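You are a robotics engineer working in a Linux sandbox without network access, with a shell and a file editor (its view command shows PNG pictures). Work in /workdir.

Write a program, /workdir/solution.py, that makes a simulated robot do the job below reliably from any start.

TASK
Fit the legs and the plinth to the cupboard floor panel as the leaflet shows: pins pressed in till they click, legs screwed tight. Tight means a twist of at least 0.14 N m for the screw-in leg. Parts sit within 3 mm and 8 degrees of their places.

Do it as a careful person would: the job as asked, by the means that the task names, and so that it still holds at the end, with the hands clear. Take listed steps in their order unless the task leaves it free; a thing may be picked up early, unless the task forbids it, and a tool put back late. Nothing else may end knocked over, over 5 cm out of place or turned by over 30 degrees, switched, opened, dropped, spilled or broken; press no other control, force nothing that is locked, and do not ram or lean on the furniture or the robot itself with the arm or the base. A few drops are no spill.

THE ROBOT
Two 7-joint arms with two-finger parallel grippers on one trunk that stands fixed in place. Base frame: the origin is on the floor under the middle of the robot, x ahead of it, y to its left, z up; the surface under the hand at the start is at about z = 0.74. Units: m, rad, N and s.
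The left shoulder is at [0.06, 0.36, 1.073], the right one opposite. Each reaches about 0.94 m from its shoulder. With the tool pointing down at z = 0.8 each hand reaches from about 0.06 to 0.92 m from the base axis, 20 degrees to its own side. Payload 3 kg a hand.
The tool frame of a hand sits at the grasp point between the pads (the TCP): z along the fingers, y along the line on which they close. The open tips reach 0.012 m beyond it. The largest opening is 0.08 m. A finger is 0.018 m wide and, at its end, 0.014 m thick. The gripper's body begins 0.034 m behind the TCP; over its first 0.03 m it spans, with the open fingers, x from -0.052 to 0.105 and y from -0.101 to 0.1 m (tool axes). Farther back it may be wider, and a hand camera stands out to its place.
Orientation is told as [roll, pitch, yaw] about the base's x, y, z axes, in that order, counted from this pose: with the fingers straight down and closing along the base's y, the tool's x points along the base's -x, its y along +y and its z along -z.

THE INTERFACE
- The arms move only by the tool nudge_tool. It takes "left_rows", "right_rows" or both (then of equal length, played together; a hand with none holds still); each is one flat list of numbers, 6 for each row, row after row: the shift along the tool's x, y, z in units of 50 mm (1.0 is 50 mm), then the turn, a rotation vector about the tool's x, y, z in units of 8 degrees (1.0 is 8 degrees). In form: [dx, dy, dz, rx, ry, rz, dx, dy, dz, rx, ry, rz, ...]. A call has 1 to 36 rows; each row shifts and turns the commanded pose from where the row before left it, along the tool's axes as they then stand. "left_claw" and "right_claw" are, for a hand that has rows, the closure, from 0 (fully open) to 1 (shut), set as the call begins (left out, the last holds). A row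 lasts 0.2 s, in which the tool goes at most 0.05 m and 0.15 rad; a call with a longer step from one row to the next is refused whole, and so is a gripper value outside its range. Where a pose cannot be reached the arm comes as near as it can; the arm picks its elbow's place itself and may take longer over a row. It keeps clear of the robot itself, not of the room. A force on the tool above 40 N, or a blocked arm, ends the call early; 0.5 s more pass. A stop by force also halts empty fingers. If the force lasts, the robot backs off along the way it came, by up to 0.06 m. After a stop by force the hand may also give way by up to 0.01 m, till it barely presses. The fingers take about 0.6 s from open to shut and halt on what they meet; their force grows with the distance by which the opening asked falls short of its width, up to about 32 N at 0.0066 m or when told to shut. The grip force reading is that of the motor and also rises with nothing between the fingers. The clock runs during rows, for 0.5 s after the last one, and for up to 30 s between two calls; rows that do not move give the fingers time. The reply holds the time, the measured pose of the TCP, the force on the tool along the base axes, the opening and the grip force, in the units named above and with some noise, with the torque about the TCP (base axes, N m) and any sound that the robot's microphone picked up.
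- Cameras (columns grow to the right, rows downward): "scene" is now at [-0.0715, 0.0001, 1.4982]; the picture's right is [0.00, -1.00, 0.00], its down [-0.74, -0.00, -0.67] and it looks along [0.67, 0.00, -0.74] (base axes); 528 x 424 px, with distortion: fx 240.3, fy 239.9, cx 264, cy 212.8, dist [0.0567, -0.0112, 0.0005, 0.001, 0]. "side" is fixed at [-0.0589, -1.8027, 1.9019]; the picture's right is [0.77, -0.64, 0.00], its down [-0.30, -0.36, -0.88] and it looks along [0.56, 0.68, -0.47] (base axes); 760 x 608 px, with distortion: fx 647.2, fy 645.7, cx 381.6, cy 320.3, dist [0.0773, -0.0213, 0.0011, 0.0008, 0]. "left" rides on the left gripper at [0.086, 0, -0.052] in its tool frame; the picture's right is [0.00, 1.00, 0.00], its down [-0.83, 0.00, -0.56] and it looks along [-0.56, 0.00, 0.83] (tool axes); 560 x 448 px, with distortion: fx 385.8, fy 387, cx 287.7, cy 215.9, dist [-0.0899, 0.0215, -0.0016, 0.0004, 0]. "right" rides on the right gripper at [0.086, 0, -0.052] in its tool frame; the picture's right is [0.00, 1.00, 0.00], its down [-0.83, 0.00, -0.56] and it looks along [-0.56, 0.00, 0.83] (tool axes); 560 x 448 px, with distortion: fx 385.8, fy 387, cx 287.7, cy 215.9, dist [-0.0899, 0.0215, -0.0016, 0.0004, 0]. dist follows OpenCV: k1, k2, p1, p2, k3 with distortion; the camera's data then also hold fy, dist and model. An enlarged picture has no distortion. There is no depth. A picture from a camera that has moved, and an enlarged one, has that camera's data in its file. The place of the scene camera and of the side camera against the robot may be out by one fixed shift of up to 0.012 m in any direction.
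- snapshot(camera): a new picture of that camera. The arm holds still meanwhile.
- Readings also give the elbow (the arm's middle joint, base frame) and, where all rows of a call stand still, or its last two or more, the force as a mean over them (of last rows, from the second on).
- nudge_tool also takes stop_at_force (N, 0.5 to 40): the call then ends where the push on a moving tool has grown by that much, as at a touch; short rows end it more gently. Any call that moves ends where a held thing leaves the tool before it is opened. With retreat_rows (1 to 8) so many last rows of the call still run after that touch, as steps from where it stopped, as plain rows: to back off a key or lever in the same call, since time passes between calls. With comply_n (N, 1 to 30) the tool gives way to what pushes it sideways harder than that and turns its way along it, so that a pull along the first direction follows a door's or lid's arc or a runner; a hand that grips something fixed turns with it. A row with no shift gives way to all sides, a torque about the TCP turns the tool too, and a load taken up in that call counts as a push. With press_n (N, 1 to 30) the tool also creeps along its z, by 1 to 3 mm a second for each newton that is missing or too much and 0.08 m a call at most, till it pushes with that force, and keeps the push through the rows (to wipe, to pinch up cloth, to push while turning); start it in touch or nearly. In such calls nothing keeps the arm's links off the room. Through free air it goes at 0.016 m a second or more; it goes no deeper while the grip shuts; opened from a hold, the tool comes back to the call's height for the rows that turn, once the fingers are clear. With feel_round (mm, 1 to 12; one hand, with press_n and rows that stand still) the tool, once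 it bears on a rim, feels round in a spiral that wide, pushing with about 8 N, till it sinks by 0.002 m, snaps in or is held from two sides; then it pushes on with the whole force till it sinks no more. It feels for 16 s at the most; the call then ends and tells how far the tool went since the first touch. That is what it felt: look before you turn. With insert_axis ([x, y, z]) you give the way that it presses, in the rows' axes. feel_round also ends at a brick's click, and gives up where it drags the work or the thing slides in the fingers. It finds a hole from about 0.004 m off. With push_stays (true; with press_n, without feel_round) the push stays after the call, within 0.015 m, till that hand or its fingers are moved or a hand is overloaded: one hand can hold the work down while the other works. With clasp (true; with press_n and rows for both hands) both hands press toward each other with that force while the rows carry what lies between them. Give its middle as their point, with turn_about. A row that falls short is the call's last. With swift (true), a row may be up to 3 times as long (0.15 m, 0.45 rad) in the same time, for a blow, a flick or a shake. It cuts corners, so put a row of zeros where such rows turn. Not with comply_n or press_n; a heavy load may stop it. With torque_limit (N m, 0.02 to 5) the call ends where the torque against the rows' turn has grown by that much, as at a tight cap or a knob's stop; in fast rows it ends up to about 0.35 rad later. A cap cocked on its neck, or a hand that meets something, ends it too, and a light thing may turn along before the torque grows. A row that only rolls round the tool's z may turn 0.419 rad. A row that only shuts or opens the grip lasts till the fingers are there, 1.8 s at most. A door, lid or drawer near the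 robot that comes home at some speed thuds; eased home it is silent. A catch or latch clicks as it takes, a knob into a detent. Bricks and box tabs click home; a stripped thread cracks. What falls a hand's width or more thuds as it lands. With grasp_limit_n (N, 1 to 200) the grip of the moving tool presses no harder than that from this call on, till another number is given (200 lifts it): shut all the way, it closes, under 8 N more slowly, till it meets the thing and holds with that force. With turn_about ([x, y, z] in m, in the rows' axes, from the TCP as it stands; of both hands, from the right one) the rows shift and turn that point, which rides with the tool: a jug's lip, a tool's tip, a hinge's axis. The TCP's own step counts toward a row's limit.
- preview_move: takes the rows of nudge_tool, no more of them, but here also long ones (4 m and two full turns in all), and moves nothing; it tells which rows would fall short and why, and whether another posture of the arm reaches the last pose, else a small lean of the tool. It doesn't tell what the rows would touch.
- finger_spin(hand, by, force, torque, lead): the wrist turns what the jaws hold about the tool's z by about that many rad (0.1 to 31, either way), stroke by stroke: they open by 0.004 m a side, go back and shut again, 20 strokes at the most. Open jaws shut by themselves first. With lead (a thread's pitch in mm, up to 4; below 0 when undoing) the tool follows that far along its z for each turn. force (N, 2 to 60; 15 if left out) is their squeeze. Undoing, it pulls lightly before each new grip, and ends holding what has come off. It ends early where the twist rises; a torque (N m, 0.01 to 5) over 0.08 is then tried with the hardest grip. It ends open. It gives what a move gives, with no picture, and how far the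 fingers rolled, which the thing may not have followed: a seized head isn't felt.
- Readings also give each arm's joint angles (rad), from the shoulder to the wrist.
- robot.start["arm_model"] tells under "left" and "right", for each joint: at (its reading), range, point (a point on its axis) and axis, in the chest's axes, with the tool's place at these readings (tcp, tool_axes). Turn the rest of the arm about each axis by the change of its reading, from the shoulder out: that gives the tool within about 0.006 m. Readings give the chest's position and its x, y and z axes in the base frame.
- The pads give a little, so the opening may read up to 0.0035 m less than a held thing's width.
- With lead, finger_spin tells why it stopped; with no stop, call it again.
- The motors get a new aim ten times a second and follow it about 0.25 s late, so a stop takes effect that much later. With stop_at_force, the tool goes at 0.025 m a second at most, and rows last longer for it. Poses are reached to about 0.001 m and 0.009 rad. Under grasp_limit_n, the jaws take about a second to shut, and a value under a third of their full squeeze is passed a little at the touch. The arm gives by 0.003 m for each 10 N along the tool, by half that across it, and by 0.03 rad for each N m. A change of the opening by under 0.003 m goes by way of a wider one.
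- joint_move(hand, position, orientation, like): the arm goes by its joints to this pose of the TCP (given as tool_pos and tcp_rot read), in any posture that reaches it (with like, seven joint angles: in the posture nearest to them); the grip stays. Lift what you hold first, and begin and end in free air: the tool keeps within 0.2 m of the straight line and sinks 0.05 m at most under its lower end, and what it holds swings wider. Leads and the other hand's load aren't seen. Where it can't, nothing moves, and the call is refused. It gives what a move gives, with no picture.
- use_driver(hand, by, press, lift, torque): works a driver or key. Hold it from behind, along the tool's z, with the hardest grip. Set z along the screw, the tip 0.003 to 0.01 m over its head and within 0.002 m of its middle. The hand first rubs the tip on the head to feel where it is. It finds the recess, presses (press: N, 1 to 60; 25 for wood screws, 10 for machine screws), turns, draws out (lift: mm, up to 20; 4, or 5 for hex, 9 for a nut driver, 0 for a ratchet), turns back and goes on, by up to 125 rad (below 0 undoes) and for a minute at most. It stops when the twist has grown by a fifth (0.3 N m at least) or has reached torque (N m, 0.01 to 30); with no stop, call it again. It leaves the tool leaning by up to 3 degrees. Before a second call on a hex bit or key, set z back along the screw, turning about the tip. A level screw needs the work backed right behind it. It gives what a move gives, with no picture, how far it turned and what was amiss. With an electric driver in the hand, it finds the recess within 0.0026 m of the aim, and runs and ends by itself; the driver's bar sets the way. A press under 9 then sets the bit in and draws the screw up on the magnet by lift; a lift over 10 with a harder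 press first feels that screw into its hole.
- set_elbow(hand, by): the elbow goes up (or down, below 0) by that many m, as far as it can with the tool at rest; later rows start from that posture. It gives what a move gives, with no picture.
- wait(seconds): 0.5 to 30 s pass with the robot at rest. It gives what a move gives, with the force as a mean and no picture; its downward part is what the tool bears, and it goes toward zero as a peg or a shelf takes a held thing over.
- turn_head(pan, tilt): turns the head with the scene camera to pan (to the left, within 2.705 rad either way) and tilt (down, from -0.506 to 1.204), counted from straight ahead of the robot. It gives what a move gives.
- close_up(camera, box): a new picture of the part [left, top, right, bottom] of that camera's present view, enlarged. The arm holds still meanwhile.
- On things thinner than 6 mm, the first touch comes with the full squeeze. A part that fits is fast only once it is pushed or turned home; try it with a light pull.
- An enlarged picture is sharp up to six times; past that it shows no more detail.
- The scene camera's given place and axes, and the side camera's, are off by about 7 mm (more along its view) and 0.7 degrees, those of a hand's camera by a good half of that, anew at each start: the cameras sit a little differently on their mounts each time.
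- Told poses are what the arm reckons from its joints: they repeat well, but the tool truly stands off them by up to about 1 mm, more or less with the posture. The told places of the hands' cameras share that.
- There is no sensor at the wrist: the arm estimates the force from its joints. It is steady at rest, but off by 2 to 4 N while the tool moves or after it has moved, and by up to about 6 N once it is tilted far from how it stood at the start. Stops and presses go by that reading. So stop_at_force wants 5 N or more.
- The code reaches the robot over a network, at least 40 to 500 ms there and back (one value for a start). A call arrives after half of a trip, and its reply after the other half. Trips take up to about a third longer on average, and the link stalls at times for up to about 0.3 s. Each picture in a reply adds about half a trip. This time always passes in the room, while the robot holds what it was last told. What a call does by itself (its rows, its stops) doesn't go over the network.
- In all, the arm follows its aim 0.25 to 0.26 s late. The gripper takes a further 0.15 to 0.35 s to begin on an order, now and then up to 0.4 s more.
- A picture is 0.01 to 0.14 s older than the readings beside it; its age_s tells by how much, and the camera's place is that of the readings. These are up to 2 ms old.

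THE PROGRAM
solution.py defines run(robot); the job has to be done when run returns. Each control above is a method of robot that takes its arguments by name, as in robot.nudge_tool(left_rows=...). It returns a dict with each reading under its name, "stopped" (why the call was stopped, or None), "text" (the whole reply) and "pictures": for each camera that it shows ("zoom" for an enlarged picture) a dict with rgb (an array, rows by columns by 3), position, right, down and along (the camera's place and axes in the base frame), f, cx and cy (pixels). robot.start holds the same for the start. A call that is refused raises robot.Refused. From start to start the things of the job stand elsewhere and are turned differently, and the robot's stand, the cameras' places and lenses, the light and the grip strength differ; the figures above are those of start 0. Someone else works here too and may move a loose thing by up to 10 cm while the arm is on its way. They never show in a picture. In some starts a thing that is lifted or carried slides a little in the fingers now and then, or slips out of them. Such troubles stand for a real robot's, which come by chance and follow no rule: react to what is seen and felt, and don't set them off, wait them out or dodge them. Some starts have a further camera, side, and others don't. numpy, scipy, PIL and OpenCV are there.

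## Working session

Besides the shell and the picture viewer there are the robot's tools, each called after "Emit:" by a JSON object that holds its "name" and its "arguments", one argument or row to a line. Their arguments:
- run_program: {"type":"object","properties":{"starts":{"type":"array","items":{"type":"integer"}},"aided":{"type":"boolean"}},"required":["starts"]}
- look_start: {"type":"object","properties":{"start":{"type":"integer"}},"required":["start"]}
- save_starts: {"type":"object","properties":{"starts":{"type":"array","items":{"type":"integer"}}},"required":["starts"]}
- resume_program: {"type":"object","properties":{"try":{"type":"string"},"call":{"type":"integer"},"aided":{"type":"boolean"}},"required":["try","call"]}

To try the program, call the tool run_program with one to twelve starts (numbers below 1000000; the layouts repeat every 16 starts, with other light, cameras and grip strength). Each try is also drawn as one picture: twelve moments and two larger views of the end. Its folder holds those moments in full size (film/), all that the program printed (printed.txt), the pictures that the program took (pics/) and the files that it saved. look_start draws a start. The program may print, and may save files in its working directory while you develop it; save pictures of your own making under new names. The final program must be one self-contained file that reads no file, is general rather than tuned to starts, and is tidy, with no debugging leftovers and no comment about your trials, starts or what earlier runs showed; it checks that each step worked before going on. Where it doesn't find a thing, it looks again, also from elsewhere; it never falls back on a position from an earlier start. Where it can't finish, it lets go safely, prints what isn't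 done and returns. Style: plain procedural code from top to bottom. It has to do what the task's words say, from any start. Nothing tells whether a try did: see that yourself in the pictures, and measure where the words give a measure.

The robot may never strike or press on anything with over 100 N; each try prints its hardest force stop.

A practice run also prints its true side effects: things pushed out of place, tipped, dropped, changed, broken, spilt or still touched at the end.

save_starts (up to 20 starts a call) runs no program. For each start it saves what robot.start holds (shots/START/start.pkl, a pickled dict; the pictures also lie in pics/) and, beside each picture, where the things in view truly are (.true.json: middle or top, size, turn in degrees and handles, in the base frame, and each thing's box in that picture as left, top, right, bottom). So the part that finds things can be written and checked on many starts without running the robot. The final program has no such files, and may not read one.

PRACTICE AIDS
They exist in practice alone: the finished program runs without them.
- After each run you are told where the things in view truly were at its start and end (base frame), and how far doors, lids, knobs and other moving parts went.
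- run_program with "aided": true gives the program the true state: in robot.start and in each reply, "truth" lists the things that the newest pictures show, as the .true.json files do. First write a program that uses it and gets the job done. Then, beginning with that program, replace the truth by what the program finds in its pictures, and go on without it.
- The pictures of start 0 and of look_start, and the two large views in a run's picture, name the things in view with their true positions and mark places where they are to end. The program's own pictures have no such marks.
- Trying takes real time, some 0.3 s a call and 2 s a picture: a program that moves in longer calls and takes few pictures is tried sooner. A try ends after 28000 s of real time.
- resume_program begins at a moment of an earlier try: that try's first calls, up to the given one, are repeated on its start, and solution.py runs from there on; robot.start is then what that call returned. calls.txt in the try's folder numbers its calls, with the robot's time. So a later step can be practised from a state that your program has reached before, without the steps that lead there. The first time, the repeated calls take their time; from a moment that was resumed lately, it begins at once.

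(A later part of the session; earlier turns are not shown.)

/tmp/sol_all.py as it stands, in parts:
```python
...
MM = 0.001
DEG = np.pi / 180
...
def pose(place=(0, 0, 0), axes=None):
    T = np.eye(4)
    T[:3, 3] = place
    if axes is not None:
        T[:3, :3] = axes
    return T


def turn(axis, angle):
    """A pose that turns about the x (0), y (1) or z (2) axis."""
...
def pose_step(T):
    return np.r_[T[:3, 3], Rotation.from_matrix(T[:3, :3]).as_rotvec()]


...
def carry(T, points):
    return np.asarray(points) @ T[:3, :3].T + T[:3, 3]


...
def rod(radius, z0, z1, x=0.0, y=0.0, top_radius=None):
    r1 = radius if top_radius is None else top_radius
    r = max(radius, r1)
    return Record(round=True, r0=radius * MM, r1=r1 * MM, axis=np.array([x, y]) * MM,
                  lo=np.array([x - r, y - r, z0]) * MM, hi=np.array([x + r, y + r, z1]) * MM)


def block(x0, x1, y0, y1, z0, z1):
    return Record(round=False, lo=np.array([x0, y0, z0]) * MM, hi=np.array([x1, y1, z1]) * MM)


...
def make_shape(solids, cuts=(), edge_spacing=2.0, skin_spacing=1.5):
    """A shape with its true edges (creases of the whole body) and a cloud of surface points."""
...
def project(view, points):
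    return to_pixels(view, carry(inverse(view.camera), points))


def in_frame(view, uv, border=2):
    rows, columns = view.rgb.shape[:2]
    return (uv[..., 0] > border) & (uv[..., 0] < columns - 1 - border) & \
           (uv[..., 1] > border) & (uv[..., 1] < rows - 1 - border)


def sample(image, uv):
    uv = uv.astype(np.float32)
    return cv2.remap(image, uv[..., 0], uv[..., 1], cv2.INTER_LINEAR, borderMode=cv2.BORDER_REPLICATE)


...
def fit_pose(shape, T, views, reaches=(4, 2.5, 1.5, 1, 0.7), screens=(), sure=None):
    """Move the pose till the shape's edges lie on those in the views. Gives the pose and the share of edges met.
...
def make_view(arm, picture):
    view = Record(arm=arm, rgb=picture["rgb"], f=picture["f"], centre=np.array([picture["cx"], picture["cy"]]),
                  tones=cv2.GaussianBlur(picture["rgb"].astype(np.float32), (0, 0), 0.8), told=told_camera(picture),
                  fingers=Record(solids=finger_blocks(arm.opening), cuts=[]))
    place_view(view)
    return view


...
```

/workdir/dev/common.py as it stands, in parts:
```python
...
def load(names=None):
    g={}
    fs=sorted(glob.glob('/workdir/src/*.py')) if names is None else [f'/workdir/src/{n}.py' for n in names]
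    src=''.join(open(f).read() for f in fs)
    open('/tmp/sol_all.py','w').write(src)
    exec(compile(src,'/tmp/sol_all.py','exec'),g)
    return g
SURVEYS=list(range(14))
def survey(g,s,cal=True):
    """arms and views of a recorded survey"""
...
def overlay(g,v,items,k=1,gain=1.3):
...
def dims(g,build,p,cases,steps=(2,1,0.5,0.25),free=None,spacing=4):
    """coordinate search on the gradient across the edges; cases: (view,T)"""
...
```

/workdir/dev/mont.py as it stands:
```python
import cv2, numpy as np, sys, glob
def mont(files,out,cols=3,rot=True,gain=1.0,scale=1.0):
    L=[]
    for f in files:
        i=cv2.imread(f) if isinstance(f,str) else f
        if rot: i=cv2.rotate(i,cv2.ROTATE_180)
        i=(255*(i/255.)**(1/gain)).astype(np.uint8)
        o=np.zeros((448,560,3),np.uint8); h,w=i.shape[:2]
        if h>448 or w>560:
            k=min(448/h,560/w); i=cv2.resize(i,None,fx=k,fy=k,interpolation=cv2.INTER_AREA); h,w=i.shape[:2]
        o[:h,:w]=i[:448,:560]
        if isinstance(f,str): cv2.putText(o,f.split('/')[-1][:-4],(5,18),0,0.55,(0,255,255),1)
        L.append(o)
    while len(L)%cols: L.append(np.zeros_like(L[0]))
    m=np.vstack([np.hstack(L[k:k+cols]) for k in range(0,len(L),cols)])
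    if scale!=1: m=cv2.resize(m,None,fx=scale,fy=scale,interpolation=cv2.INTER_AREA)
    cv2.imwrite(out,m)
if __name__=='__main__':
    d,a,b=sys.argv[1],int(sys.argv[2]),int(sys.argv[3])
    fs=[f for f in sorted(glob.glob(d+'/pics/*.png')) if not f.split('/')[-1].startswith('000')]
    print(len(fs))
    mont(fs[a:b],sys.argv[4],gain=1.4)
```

View /workdir/v/a.png

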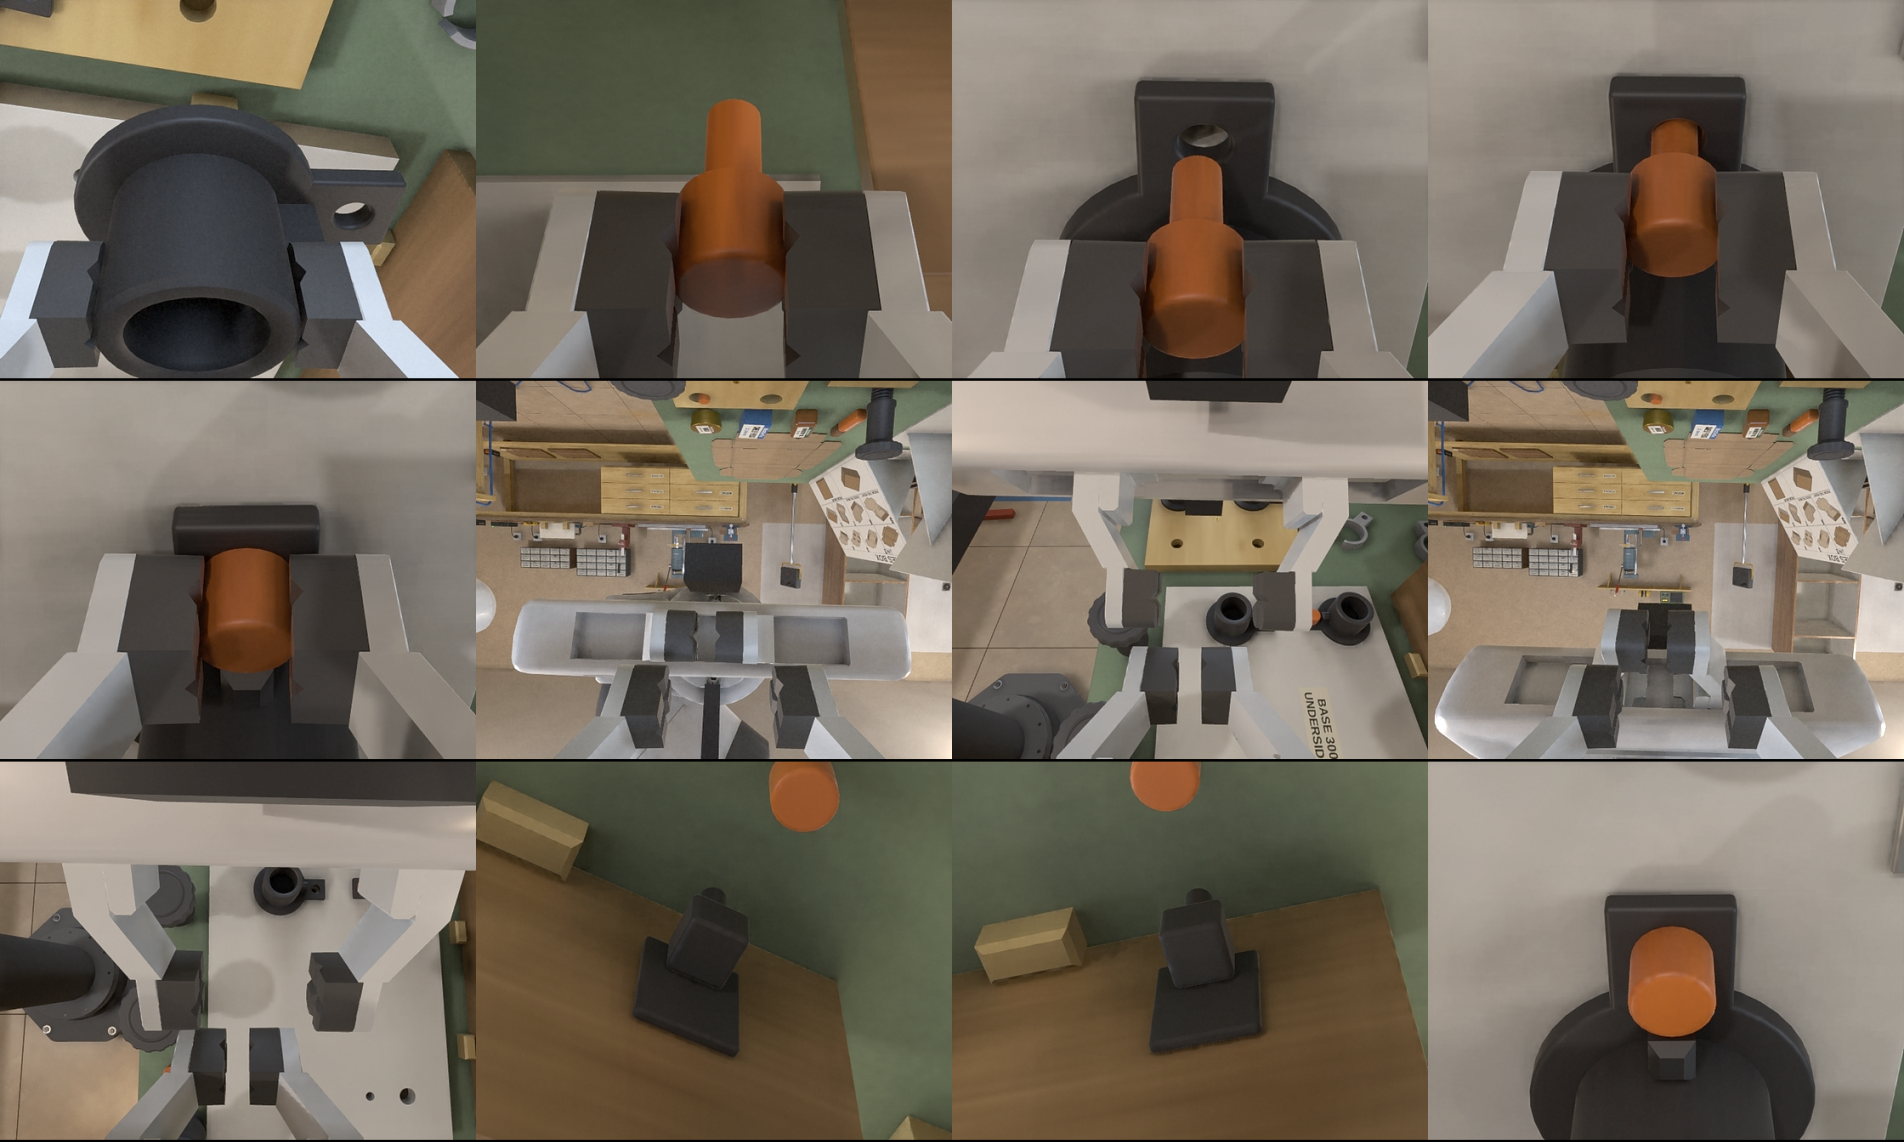

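```bash
cd /workdir/dev && cat > m_plinth.py <<'E'
from common import *
g=load();globals().update(g)
arms,V=survey(g,3)
L=pickle.load(open('../runs/010_start3/log.pkl','rb'))
Z=[make_view(arms['right'],L[i][2]) for i in (21,22)]
board=lambda t,l,h:([block(-t,0,-l,l,0,h)],)
cases=[];P={}
for s,T in ((3,pose([0.1545,0,-0.018])),(5,pose([0.218+0.0005,0.021,-0.018])@turn(2,190*DEG)),(11,pose([0.185+0.0005,0.1,-0.018])@turn(2,179*DEG))):
    V=survey(g,s)[1];sh=make_shape(*board(16,148,98),edge_spacing=5,skin_spacing=50)
    T,q=fit_pose(sh,T,V,sure=[.01,.01,.0002,.001,.001,.1]);print(s,pose_step(T)*1000,q);P[s]=(T,V)
    cases+=[(v,T) for v in V if in_frame(v,project(v,T[:3,3]),30)]
print(dims(g,board,[16,148,98],cases,spacing=8))
T=P[3][0]
ims=[]
def lug(pt,pw,pa,pb,al,aw,ac,ad,r,e,px,y):
    return [block(0,pt,y-pw,y+pw,pa,pb),block(0,al,y-aw,y+aw,ac,ad),rod(r,e,ac,px,y)]
def both(*p): return (lug(*p)+lug(*p[:-1],-p[-1]),)
p0=[3,12,20,44,18,6,22,32,3.5,10,12,104.7]
front=[(v,P[s][0]) for s in (5,11) for v in P[s][1] if v.tag in('cal0','over','far','cal90','cal-90')]
for v,T_ in [(Z[0],T),(Z[1],T)]:
    ims.append(overlay(g,v,[(make_shape(both(*p0)[0]+board(16,148,98)[0],edge_spacing=0.5,skin_spacing=50),T_)],gain=2))
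for v,T_ in front:
    for y in (0.105,-0.105):
        uv=project(v,carry(T_,[0.01,y,0.03]))
        if in_frame(v,uv,35) and len(ims)<9 and v.tag!='far':
            im=overlay(g,v,[(make_shape(both(*p0)[0]+board(16,148,98)[0],edge_spacing=1,skin_spacing=50),T_)],k=6,gain=2)
            u,w=(uv*6).astype(int);ims.append(im[max(w-210,0):w+210,max(u-210,0):u+210].copy())
mont(ims,'../v/a.png',cols=3,rot=False)
pickle.dump((P[3][0],P[5][0],P[11][0]),open('plinths.pkl','wb'))
E
python m_plinth.py
```

```text
3 [154.4742   0.0703 -18.1349  -0.0087  -0.2896   0.0691] 0.46697306625722046
5 [  219.653     21.4144   -18.023      0.3917    -0.1526 -2973.7621] 0.46869303894552755
11 [ 186.5525  100.236   -17.9991   -0.1919   -0.0556 3125.469 ] 0.3961349566534184
(array([ 16.  , 147.75,  97.75]), np.float64(3.4393298760775863))
```

View /workdir/v/a.png

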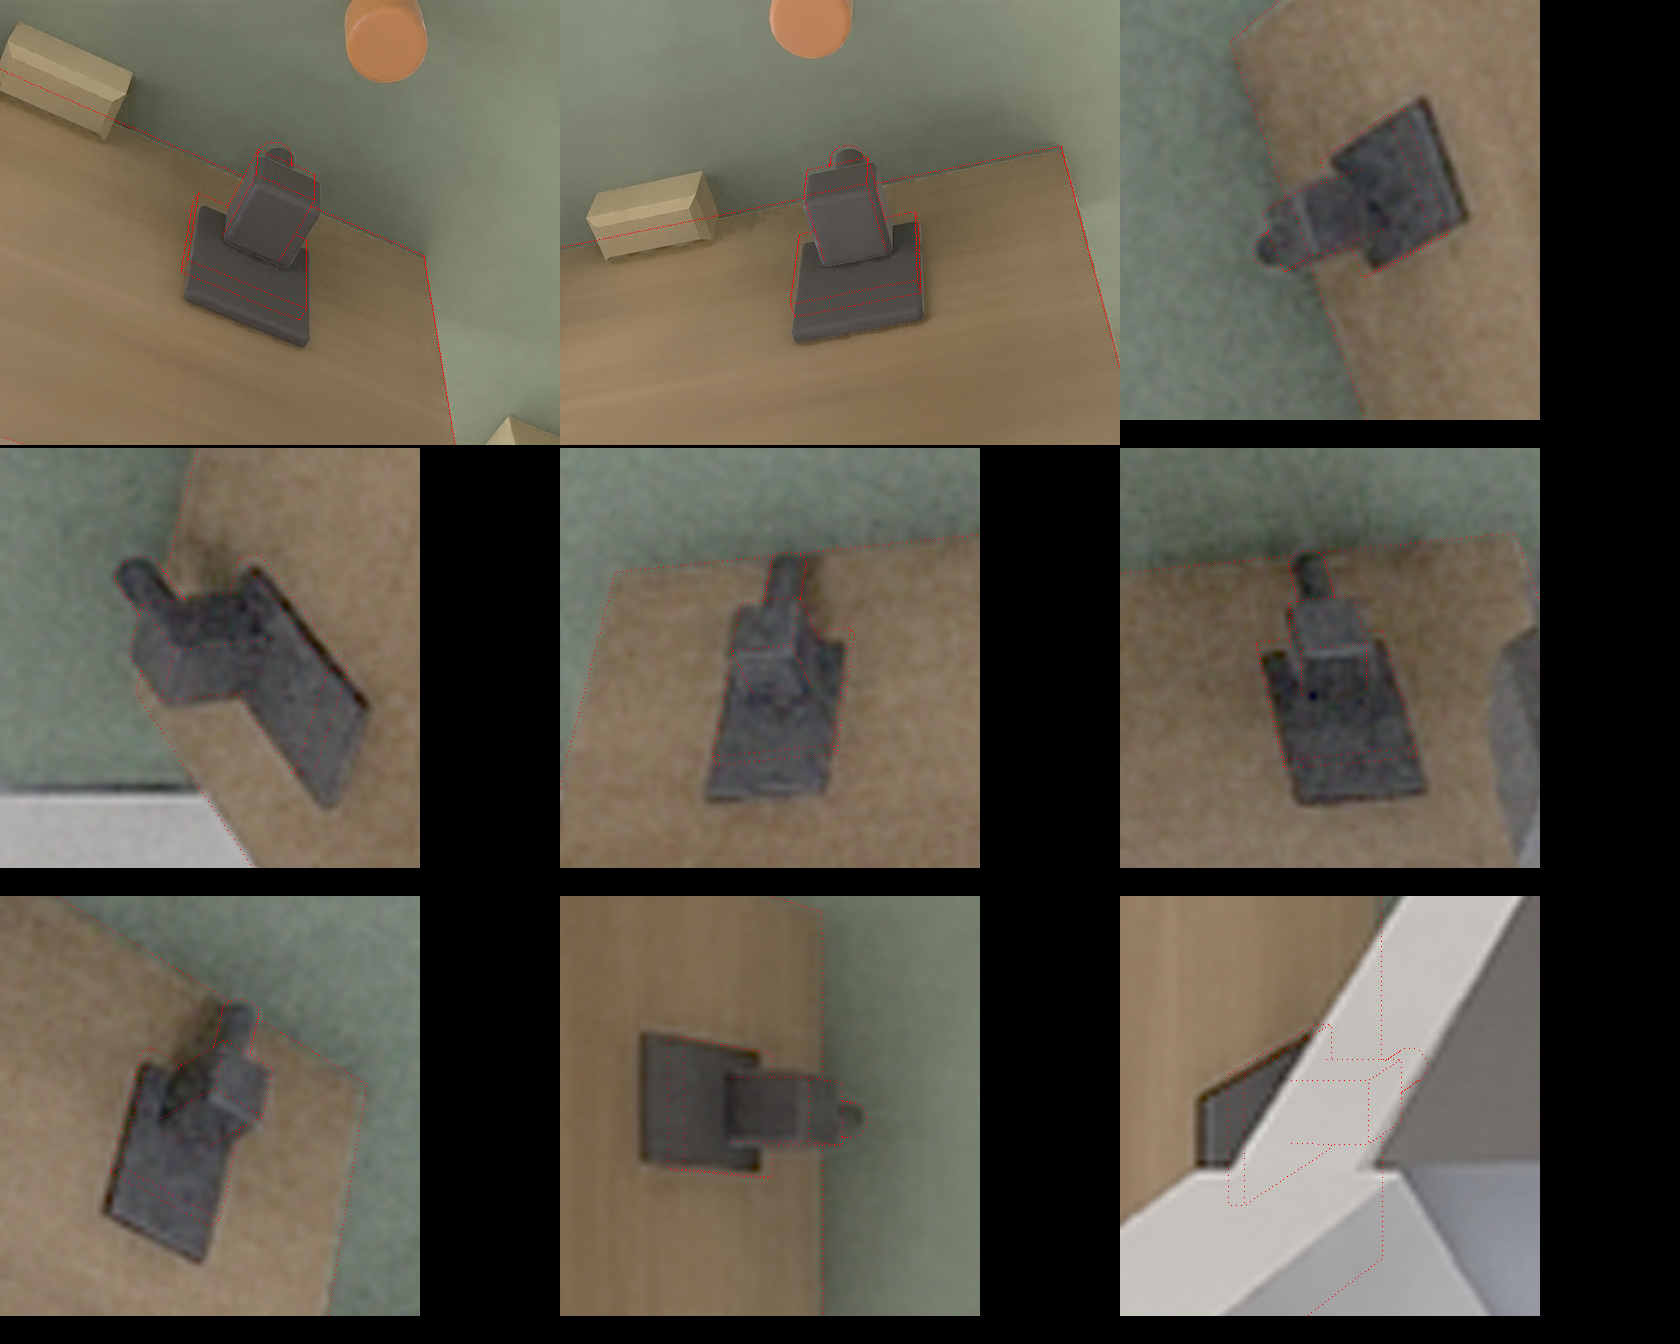

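```bash
cd /workdir/dev && cat > m_plinth2.py <<'E'
from common import *
g=load();globals().update(g)
arms,V=survey(g,3)
L=pickle.load(open('../runs/010_start3/log.pkl','rb'))
Z=[make_view(arms['right'],L[i][2]) for i in (21,22)]
T3,T5,T11=pickle.load(open('plinths.pkl','rb'))
def lug(pt,pw,pa,pb,al,aw,ac,ad,r,e,px,y):
    return [block(0,pt,y-pw,y+pw,pa,pb),block(0,al,y-aw,y+aw,ac,ad),rod(r,e,ac,px,y)]
def both(*p): return (lug(*p)+lug(*p[:-1],-p[-1]),)
p0=[2,11.5,23,52,18,7,22,32,3.2,10,12,104.7]
cases=[(z,T3) for z in Z]
for s,T in ((5,T5),(11,T11)):
    cases+=[(v,T) for v in survey(g,s)[1] if v.tag in('cal0','over','cal90') and (v.camera[:3,3]-T[:3,3])@T[:3,0]>0.08]
print(len(cases))
p,sc=dims(g,both,p0,cases,steps=(1,0.5,0.25),spacing=1.5);print(p,sc)
p2,sc=dims(g,both,p,cases[:2]*3+cases,steps=(0.5,0.25),spacing=1);print(p2,sc)
ims=[overlay(g,v,[(make_shape(both(*p2)[0],edge_spacing=0.5,skin_spacing=50),T3)],gain=2,k=2)[150:750,250:850] for v in Z]
for v,T_ in cases[2:]:
    for y in (0.105,-0.105):
        uv=project(v,carry(T_,[0.01,y,0.03]))
        if in_frame(v,uv,35) and len(ims)<6:
            im=overlay(g,v,[(make_shape(both(*p2)[0],edge_spacing=0.7,skin_spacing=50),T_)],k=6,gain=2)
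            u,w=(uv*6).astype(int);ims.append(im[max(w-210,0):w+210,max(u-210,0):u+210].copy())
mont(ims,'../v/a.png',cols=3,rot=False,scale=0.8)
E
python m_plinth2.py
```

```text
14
[  1.    12.    21.    52.25  17.     7.    22.5   33.5    3.2   10.5   11.5  105.2 ] 3.265302512694146
[  1.75  12.    21.5   52.25  17.     7.    22.5   33.25   3.2   10.5   11.5  105.2 ] 3.078303782600358
```

View /workdir/v/a.png

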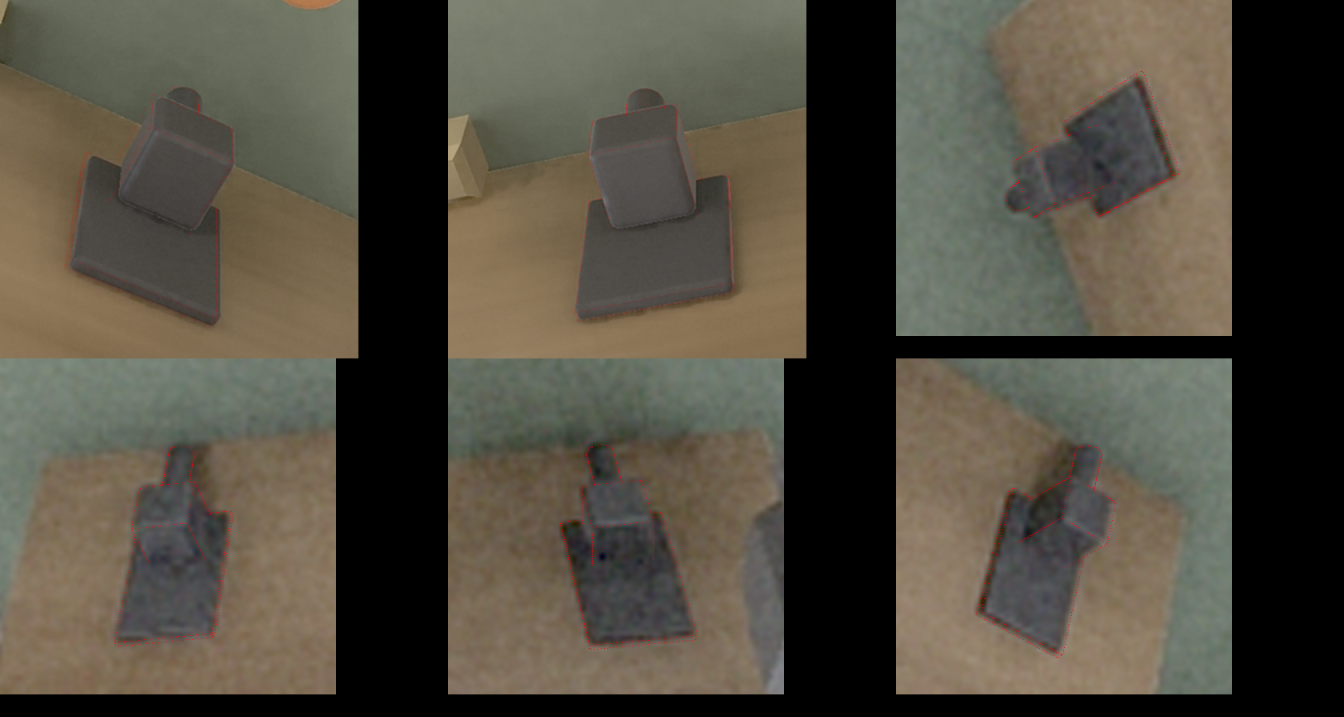

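```bash
cd /workdir/dev && cat > m_hand.py <<'E'
from common import *
g=load();globals().update(g)
arms,V=survey(g,3)
L=pickle.load(open('../runs/010_start3/log.pkl','rb'))
def mk(i):
    a=arms[L[i][1]];a.opening=L[i][3];v=make_view(a,L[i][2]);v.o=L[i][3]*500;return v
def fingers(o,x=9,t=14,z0=-7,z1=12): return [block(-x,x,*sorted((s*o,s*(o+t))),z0,z1) for s in (1,-1)]
def upper(o): return [block(-x,x,*sorted((s*(o+a),s*(o+t))),z0,z1) for s in (1,-1) for x,a,t,z0,z1 in ((10,6,20,-16,-7),(10.5,10,26,-34,-16))]
palm=[block(-32,32,-102,102,-100,-34),block(-52,-30,-18,18,-75,-34),block(68,105,-18,18,-80,-34)]
ims=[]
V[3].o=40
for v in (mk(10),V[3],mk(2)):
    ims.append(overlay(g,v,[(make_shape(fingers(v.o),edge_spacing=0.3,skin_spacing=50),v.tool),(make_shape(upper(v.o),edge_spacing=0.5,skin_spacing=50),v.tool)],gain=1.6))
for a,b in ((15,16),(16,15),(20,19)):
    v,w=mk(a),mk(b)
    ims.append(overlay(g,v,[(make_shape(fingers(w.o),edge_spacing=0.5,skin_spacing=50),w.tool),(make_shape(upper(w.o),edge_spacing=0.5,skin_spacing=50),w.tool),(make_shape(palm,edge_spacing=1,skin_spacing=50),w.tool)],gain=1.2))
mont(ims,'../v/a.png',cols=3,rot=False)
E
python m_hand.py
```

```text
(no output)
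```

View /workdir/v/a.png

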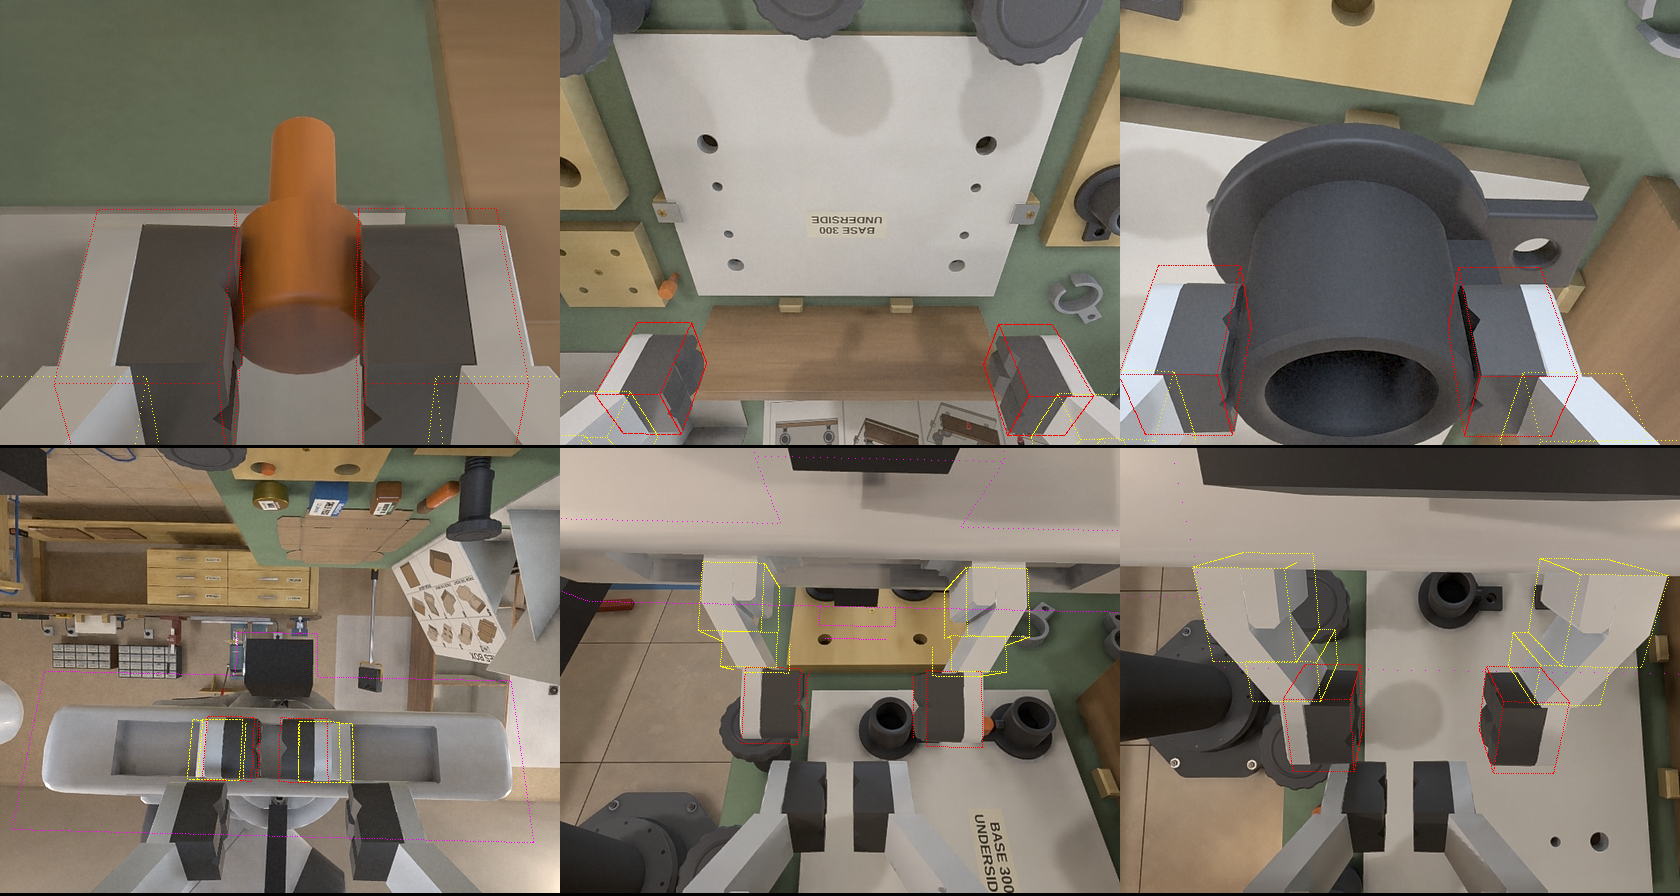

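```bash
cd /workdir/dev && cat > m_col.py <<'E'
from common import *
g=load();globals().update(g)
rng=np.random.default_rng(0)
def pts(x0,x1,y0,y1,z): return np.c_[rng.uniform(x0,x1,300),rng.uniform(y0,y1,300),np.full(300,z)]*MM
R=dict(panel=pts(-100,90,-80,80,0),table=np.vstack([pts(50,220,170,360,-18),pts(130,210,-370,-170,-18),pts(-205,-145,-150,150,-18)]),rack=np.vstack([pts(-160,30,190,330,-2),pts(30,115,-285,-195,-2)]))
def col(v,P):
    uv=project(v,P);ok=in_frame(v,uv)&(uv[:,1]<310)
    return np.median(sample(v.tones,uv[ok][None])[0],axis=0) if ok.sum()>40 else None
def chroma(c): 
    m=c.mean();return np.array([m,(c[0]-c[1])/m,((c[0]+c[1])/2-c[2])/m])
for s in SURVEYS:
    arms,V=survey(g,s)
    for h,a in arms.items():
        W=[c for c in (col(v,R['panel']) for v in V if v.arm is a) if c is not None];w=np.median(W,axis=0)
        o=''
        for k in R:
            C=np.array([chroma(c/w) for c in (col(v,R[k]) for v in V if v.arm is a) if c is not None])
            o+=' %s v %.2f-%.2f rg %.2f..%.2f yb %.2f..%.2f'%(k[0],*np.c_[C.min(0),C.max(0)].ravel())
        if s<7: print(s,h[0],np.round(w),o)
E
python m_col.py
```

```text
0 l [133. 127. 118.]  p v 0.92-1.14 rg -0.00..0.01 yb -0.01..0.01 t v 0.33-0.66 rg -0.21..-0.04 yb -0.08..0.12 r v 0.17-0.67 rg -0.03..0.25 yb -0.06..0.56
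0 r [128. 143. 145.]  p v 0.95-1.03 rg -0.00..0.01 yb -0.01..0.01 t v 0.35-0.62 rg -0.21..-0.11 yb 0.05..0.16 r v 0.59-0.69 rg 0.22..0.23 yb 0.49..0.54
1 l [154. 146. 137.]  p v 0.95-1.05 rg -0.00..0.01 yb -0.01..0.00 t v 0.39-0.58 rg -0.19..-0.09 yb 0.09..0.21 r v 0.48-0.85 rg 0.16..0.25 yb 0.41..0.54
1 r [147. 145. 141.]  p v 0.92-1.09 rg -0.00..0.01 yb -0.00..0.01 t v 0.30-0.56 rg -0.21..-0.10 yb 0.11..0.19 r v 0.47-0.61 rg 0.24..0.27 yb 0.46..0.58
2 l [148. 151. 145.]  p v 0.94-1.06 rg -0.01..0.00 yb -0.02..0.00 t v 0.38-0.55 rg -0.22..-0.12 yb -0.02..0.12 r v 0.18-0.72 rg -0.07..0.24 yb -0.01..0.56
2 r [178. 169. 161.]  p v 0.97-1.09 rg -0.01..0.00 yb -0.02..0.00 t v 0.37-0.58 rg -0.20..-0.11 yb 0.05..0.15 r v 0.63-0.72 rg 0.20..0.23 yb 0.50..0.53
3 l [162. 155. 144.]  p v 0.96-1.01 rg -0.00..0.01 yb -0.02..0.01 t v 0.38-0.59 rg -0.20..-0.08 yb -0.07..0.14 r v 0.21-0.64 rg 0.02..0.22 yb -0.06..0.51
3 r [139. 129. 116.]  p v 0.92-1.04 rg -0.01..0.00 yb -0.02..0.00 t v 0.35-0.56 rg -0.21..-0.01 yb -0.07..0.17 r v 0.48-0.58 rg 0.22..0.25 yb 0.52..0.58
4 l [159. 149. 135.]  p v 0.97-1.18 rg -0.01..0.01 yb -0.02..0.01 t v 0.39-0.65 rg -0.22..-0.16 yb 0.08..0.16 r v 0.49-0.91 rg 0.16..0.22 yb 0.46..0.53
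4 r [164. 152. 134.]  p v 0.92-1.02 rg -0.01..0.00 yb -0.02..0.00 t v 0.34-0.61 rg -0.20..-0.06 yb 0.10..0.22 r v 0.45-0.48 rg 0.22..0.24 yb 0.53..0.55
5 l [145. 145. 146.]  p v 0.99-1.09 rg -0.01..0.00 yb -0.01..0.00 t v 0.33-0.45 rg -0.20..-0.04 yb -0.04..0.11 r v 0.55-0.78 rg 0.14..0.23 yb 0.26..0.54
5 r [159. 152. 145.]  p v 0.93-1.03 rg -0.01..0.00 yb -0.01..0.00 t v 0.36-0.45 rg -0.20..-0.16 yb 0.05..0.15 r v 0.57-0.67 rg 0.21..0.22 yb 0.50..0.53
6 l [145. 144. 141.]  p v 0.98-1.04 rg -0.01..0.01 yb -0.01..0.02 t v 0.36-0.50 rg -0.22..-0.13 yb 0.07..0.11 r v 0.68-0.82 rg 0.17..0.22 yb 0.41..0.51
6 r [131. 124. 116.]  p v 0.92-1.03 rg -0.01..0.01 yb -0.02..0.01 t v 0.32-0.54 rg -0.22..-0.17 yb 0.08..0.14 r v 0.63-0.71 rg 0.21..0.22 yb 0.49..0.53
```

```bash
cd /workdir; ls; ls src dev runs | head -120; wc -l src/*.py dev/*.py
```

```text
dev
pics
runs
shots
solution.py
src
start0
v
dev:
base0.py
cal0.py
cal15.pkl
cals.pkl
common.py
lay.py
m_col.py
m_hand.py
m_leaf.py
m_plinth.py
m_plinth2.py
m_racks.py
meas.py
meas2.py
mont.py
ortho.py
plinths.pkl
showlog.py
survey.py
t_cal.py
t_ik.py
t_views.py
x1.py
x2.py
x3.py
x_base.py
y1.py
y_base.py

runs:
002_start15
003_start15
004_start15
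005_start15
006_start15
007_start15
008_start0
008_start5
009_start1
009_start10
009_start11
009_start12
009_start13
009_start2
009_start3
009_start4
009_start6
009_start7
009_start8
009_start9
010_start3

src:
a_head.py
b_shape.py
c_arm.py
d_edge.py
e_parts.py
f_view.py
   71 src/a_head.py
  137 src/b_shape.py
  137 src/c_arm.py
   96 src/d_edge.py
   17 src/e_parts.py
   69 src/f_view.py
   38 dev/base0.py
   23 dev/cal0.py
   60 dev/common.py
   13 dev/lay.py
   19 dev/m_col.py
   17 dev/m_hand.py
   29 dev/m_leaf.py
   29 dev/m_plinth.py
   24 dev/m_plinth2.py
   13 dev/m_racks.py
   88 dev/meas.py
   42 dev/meas2.py
   22 dev/mont.py
   21 dev/ortho.py
    5 dev/showlog.py
   32 dev/survey.py
   19 dev/t_cal.py
    7 dev/t_ik.py
   14 dev/t_views.py
   77 dev/x1.py
   18 dev/x2.py
   43 dev/x3.py
   57 dev/x_base.py
   28 dev/y1.py
   96 dev/y_base.py
 1361 total
```

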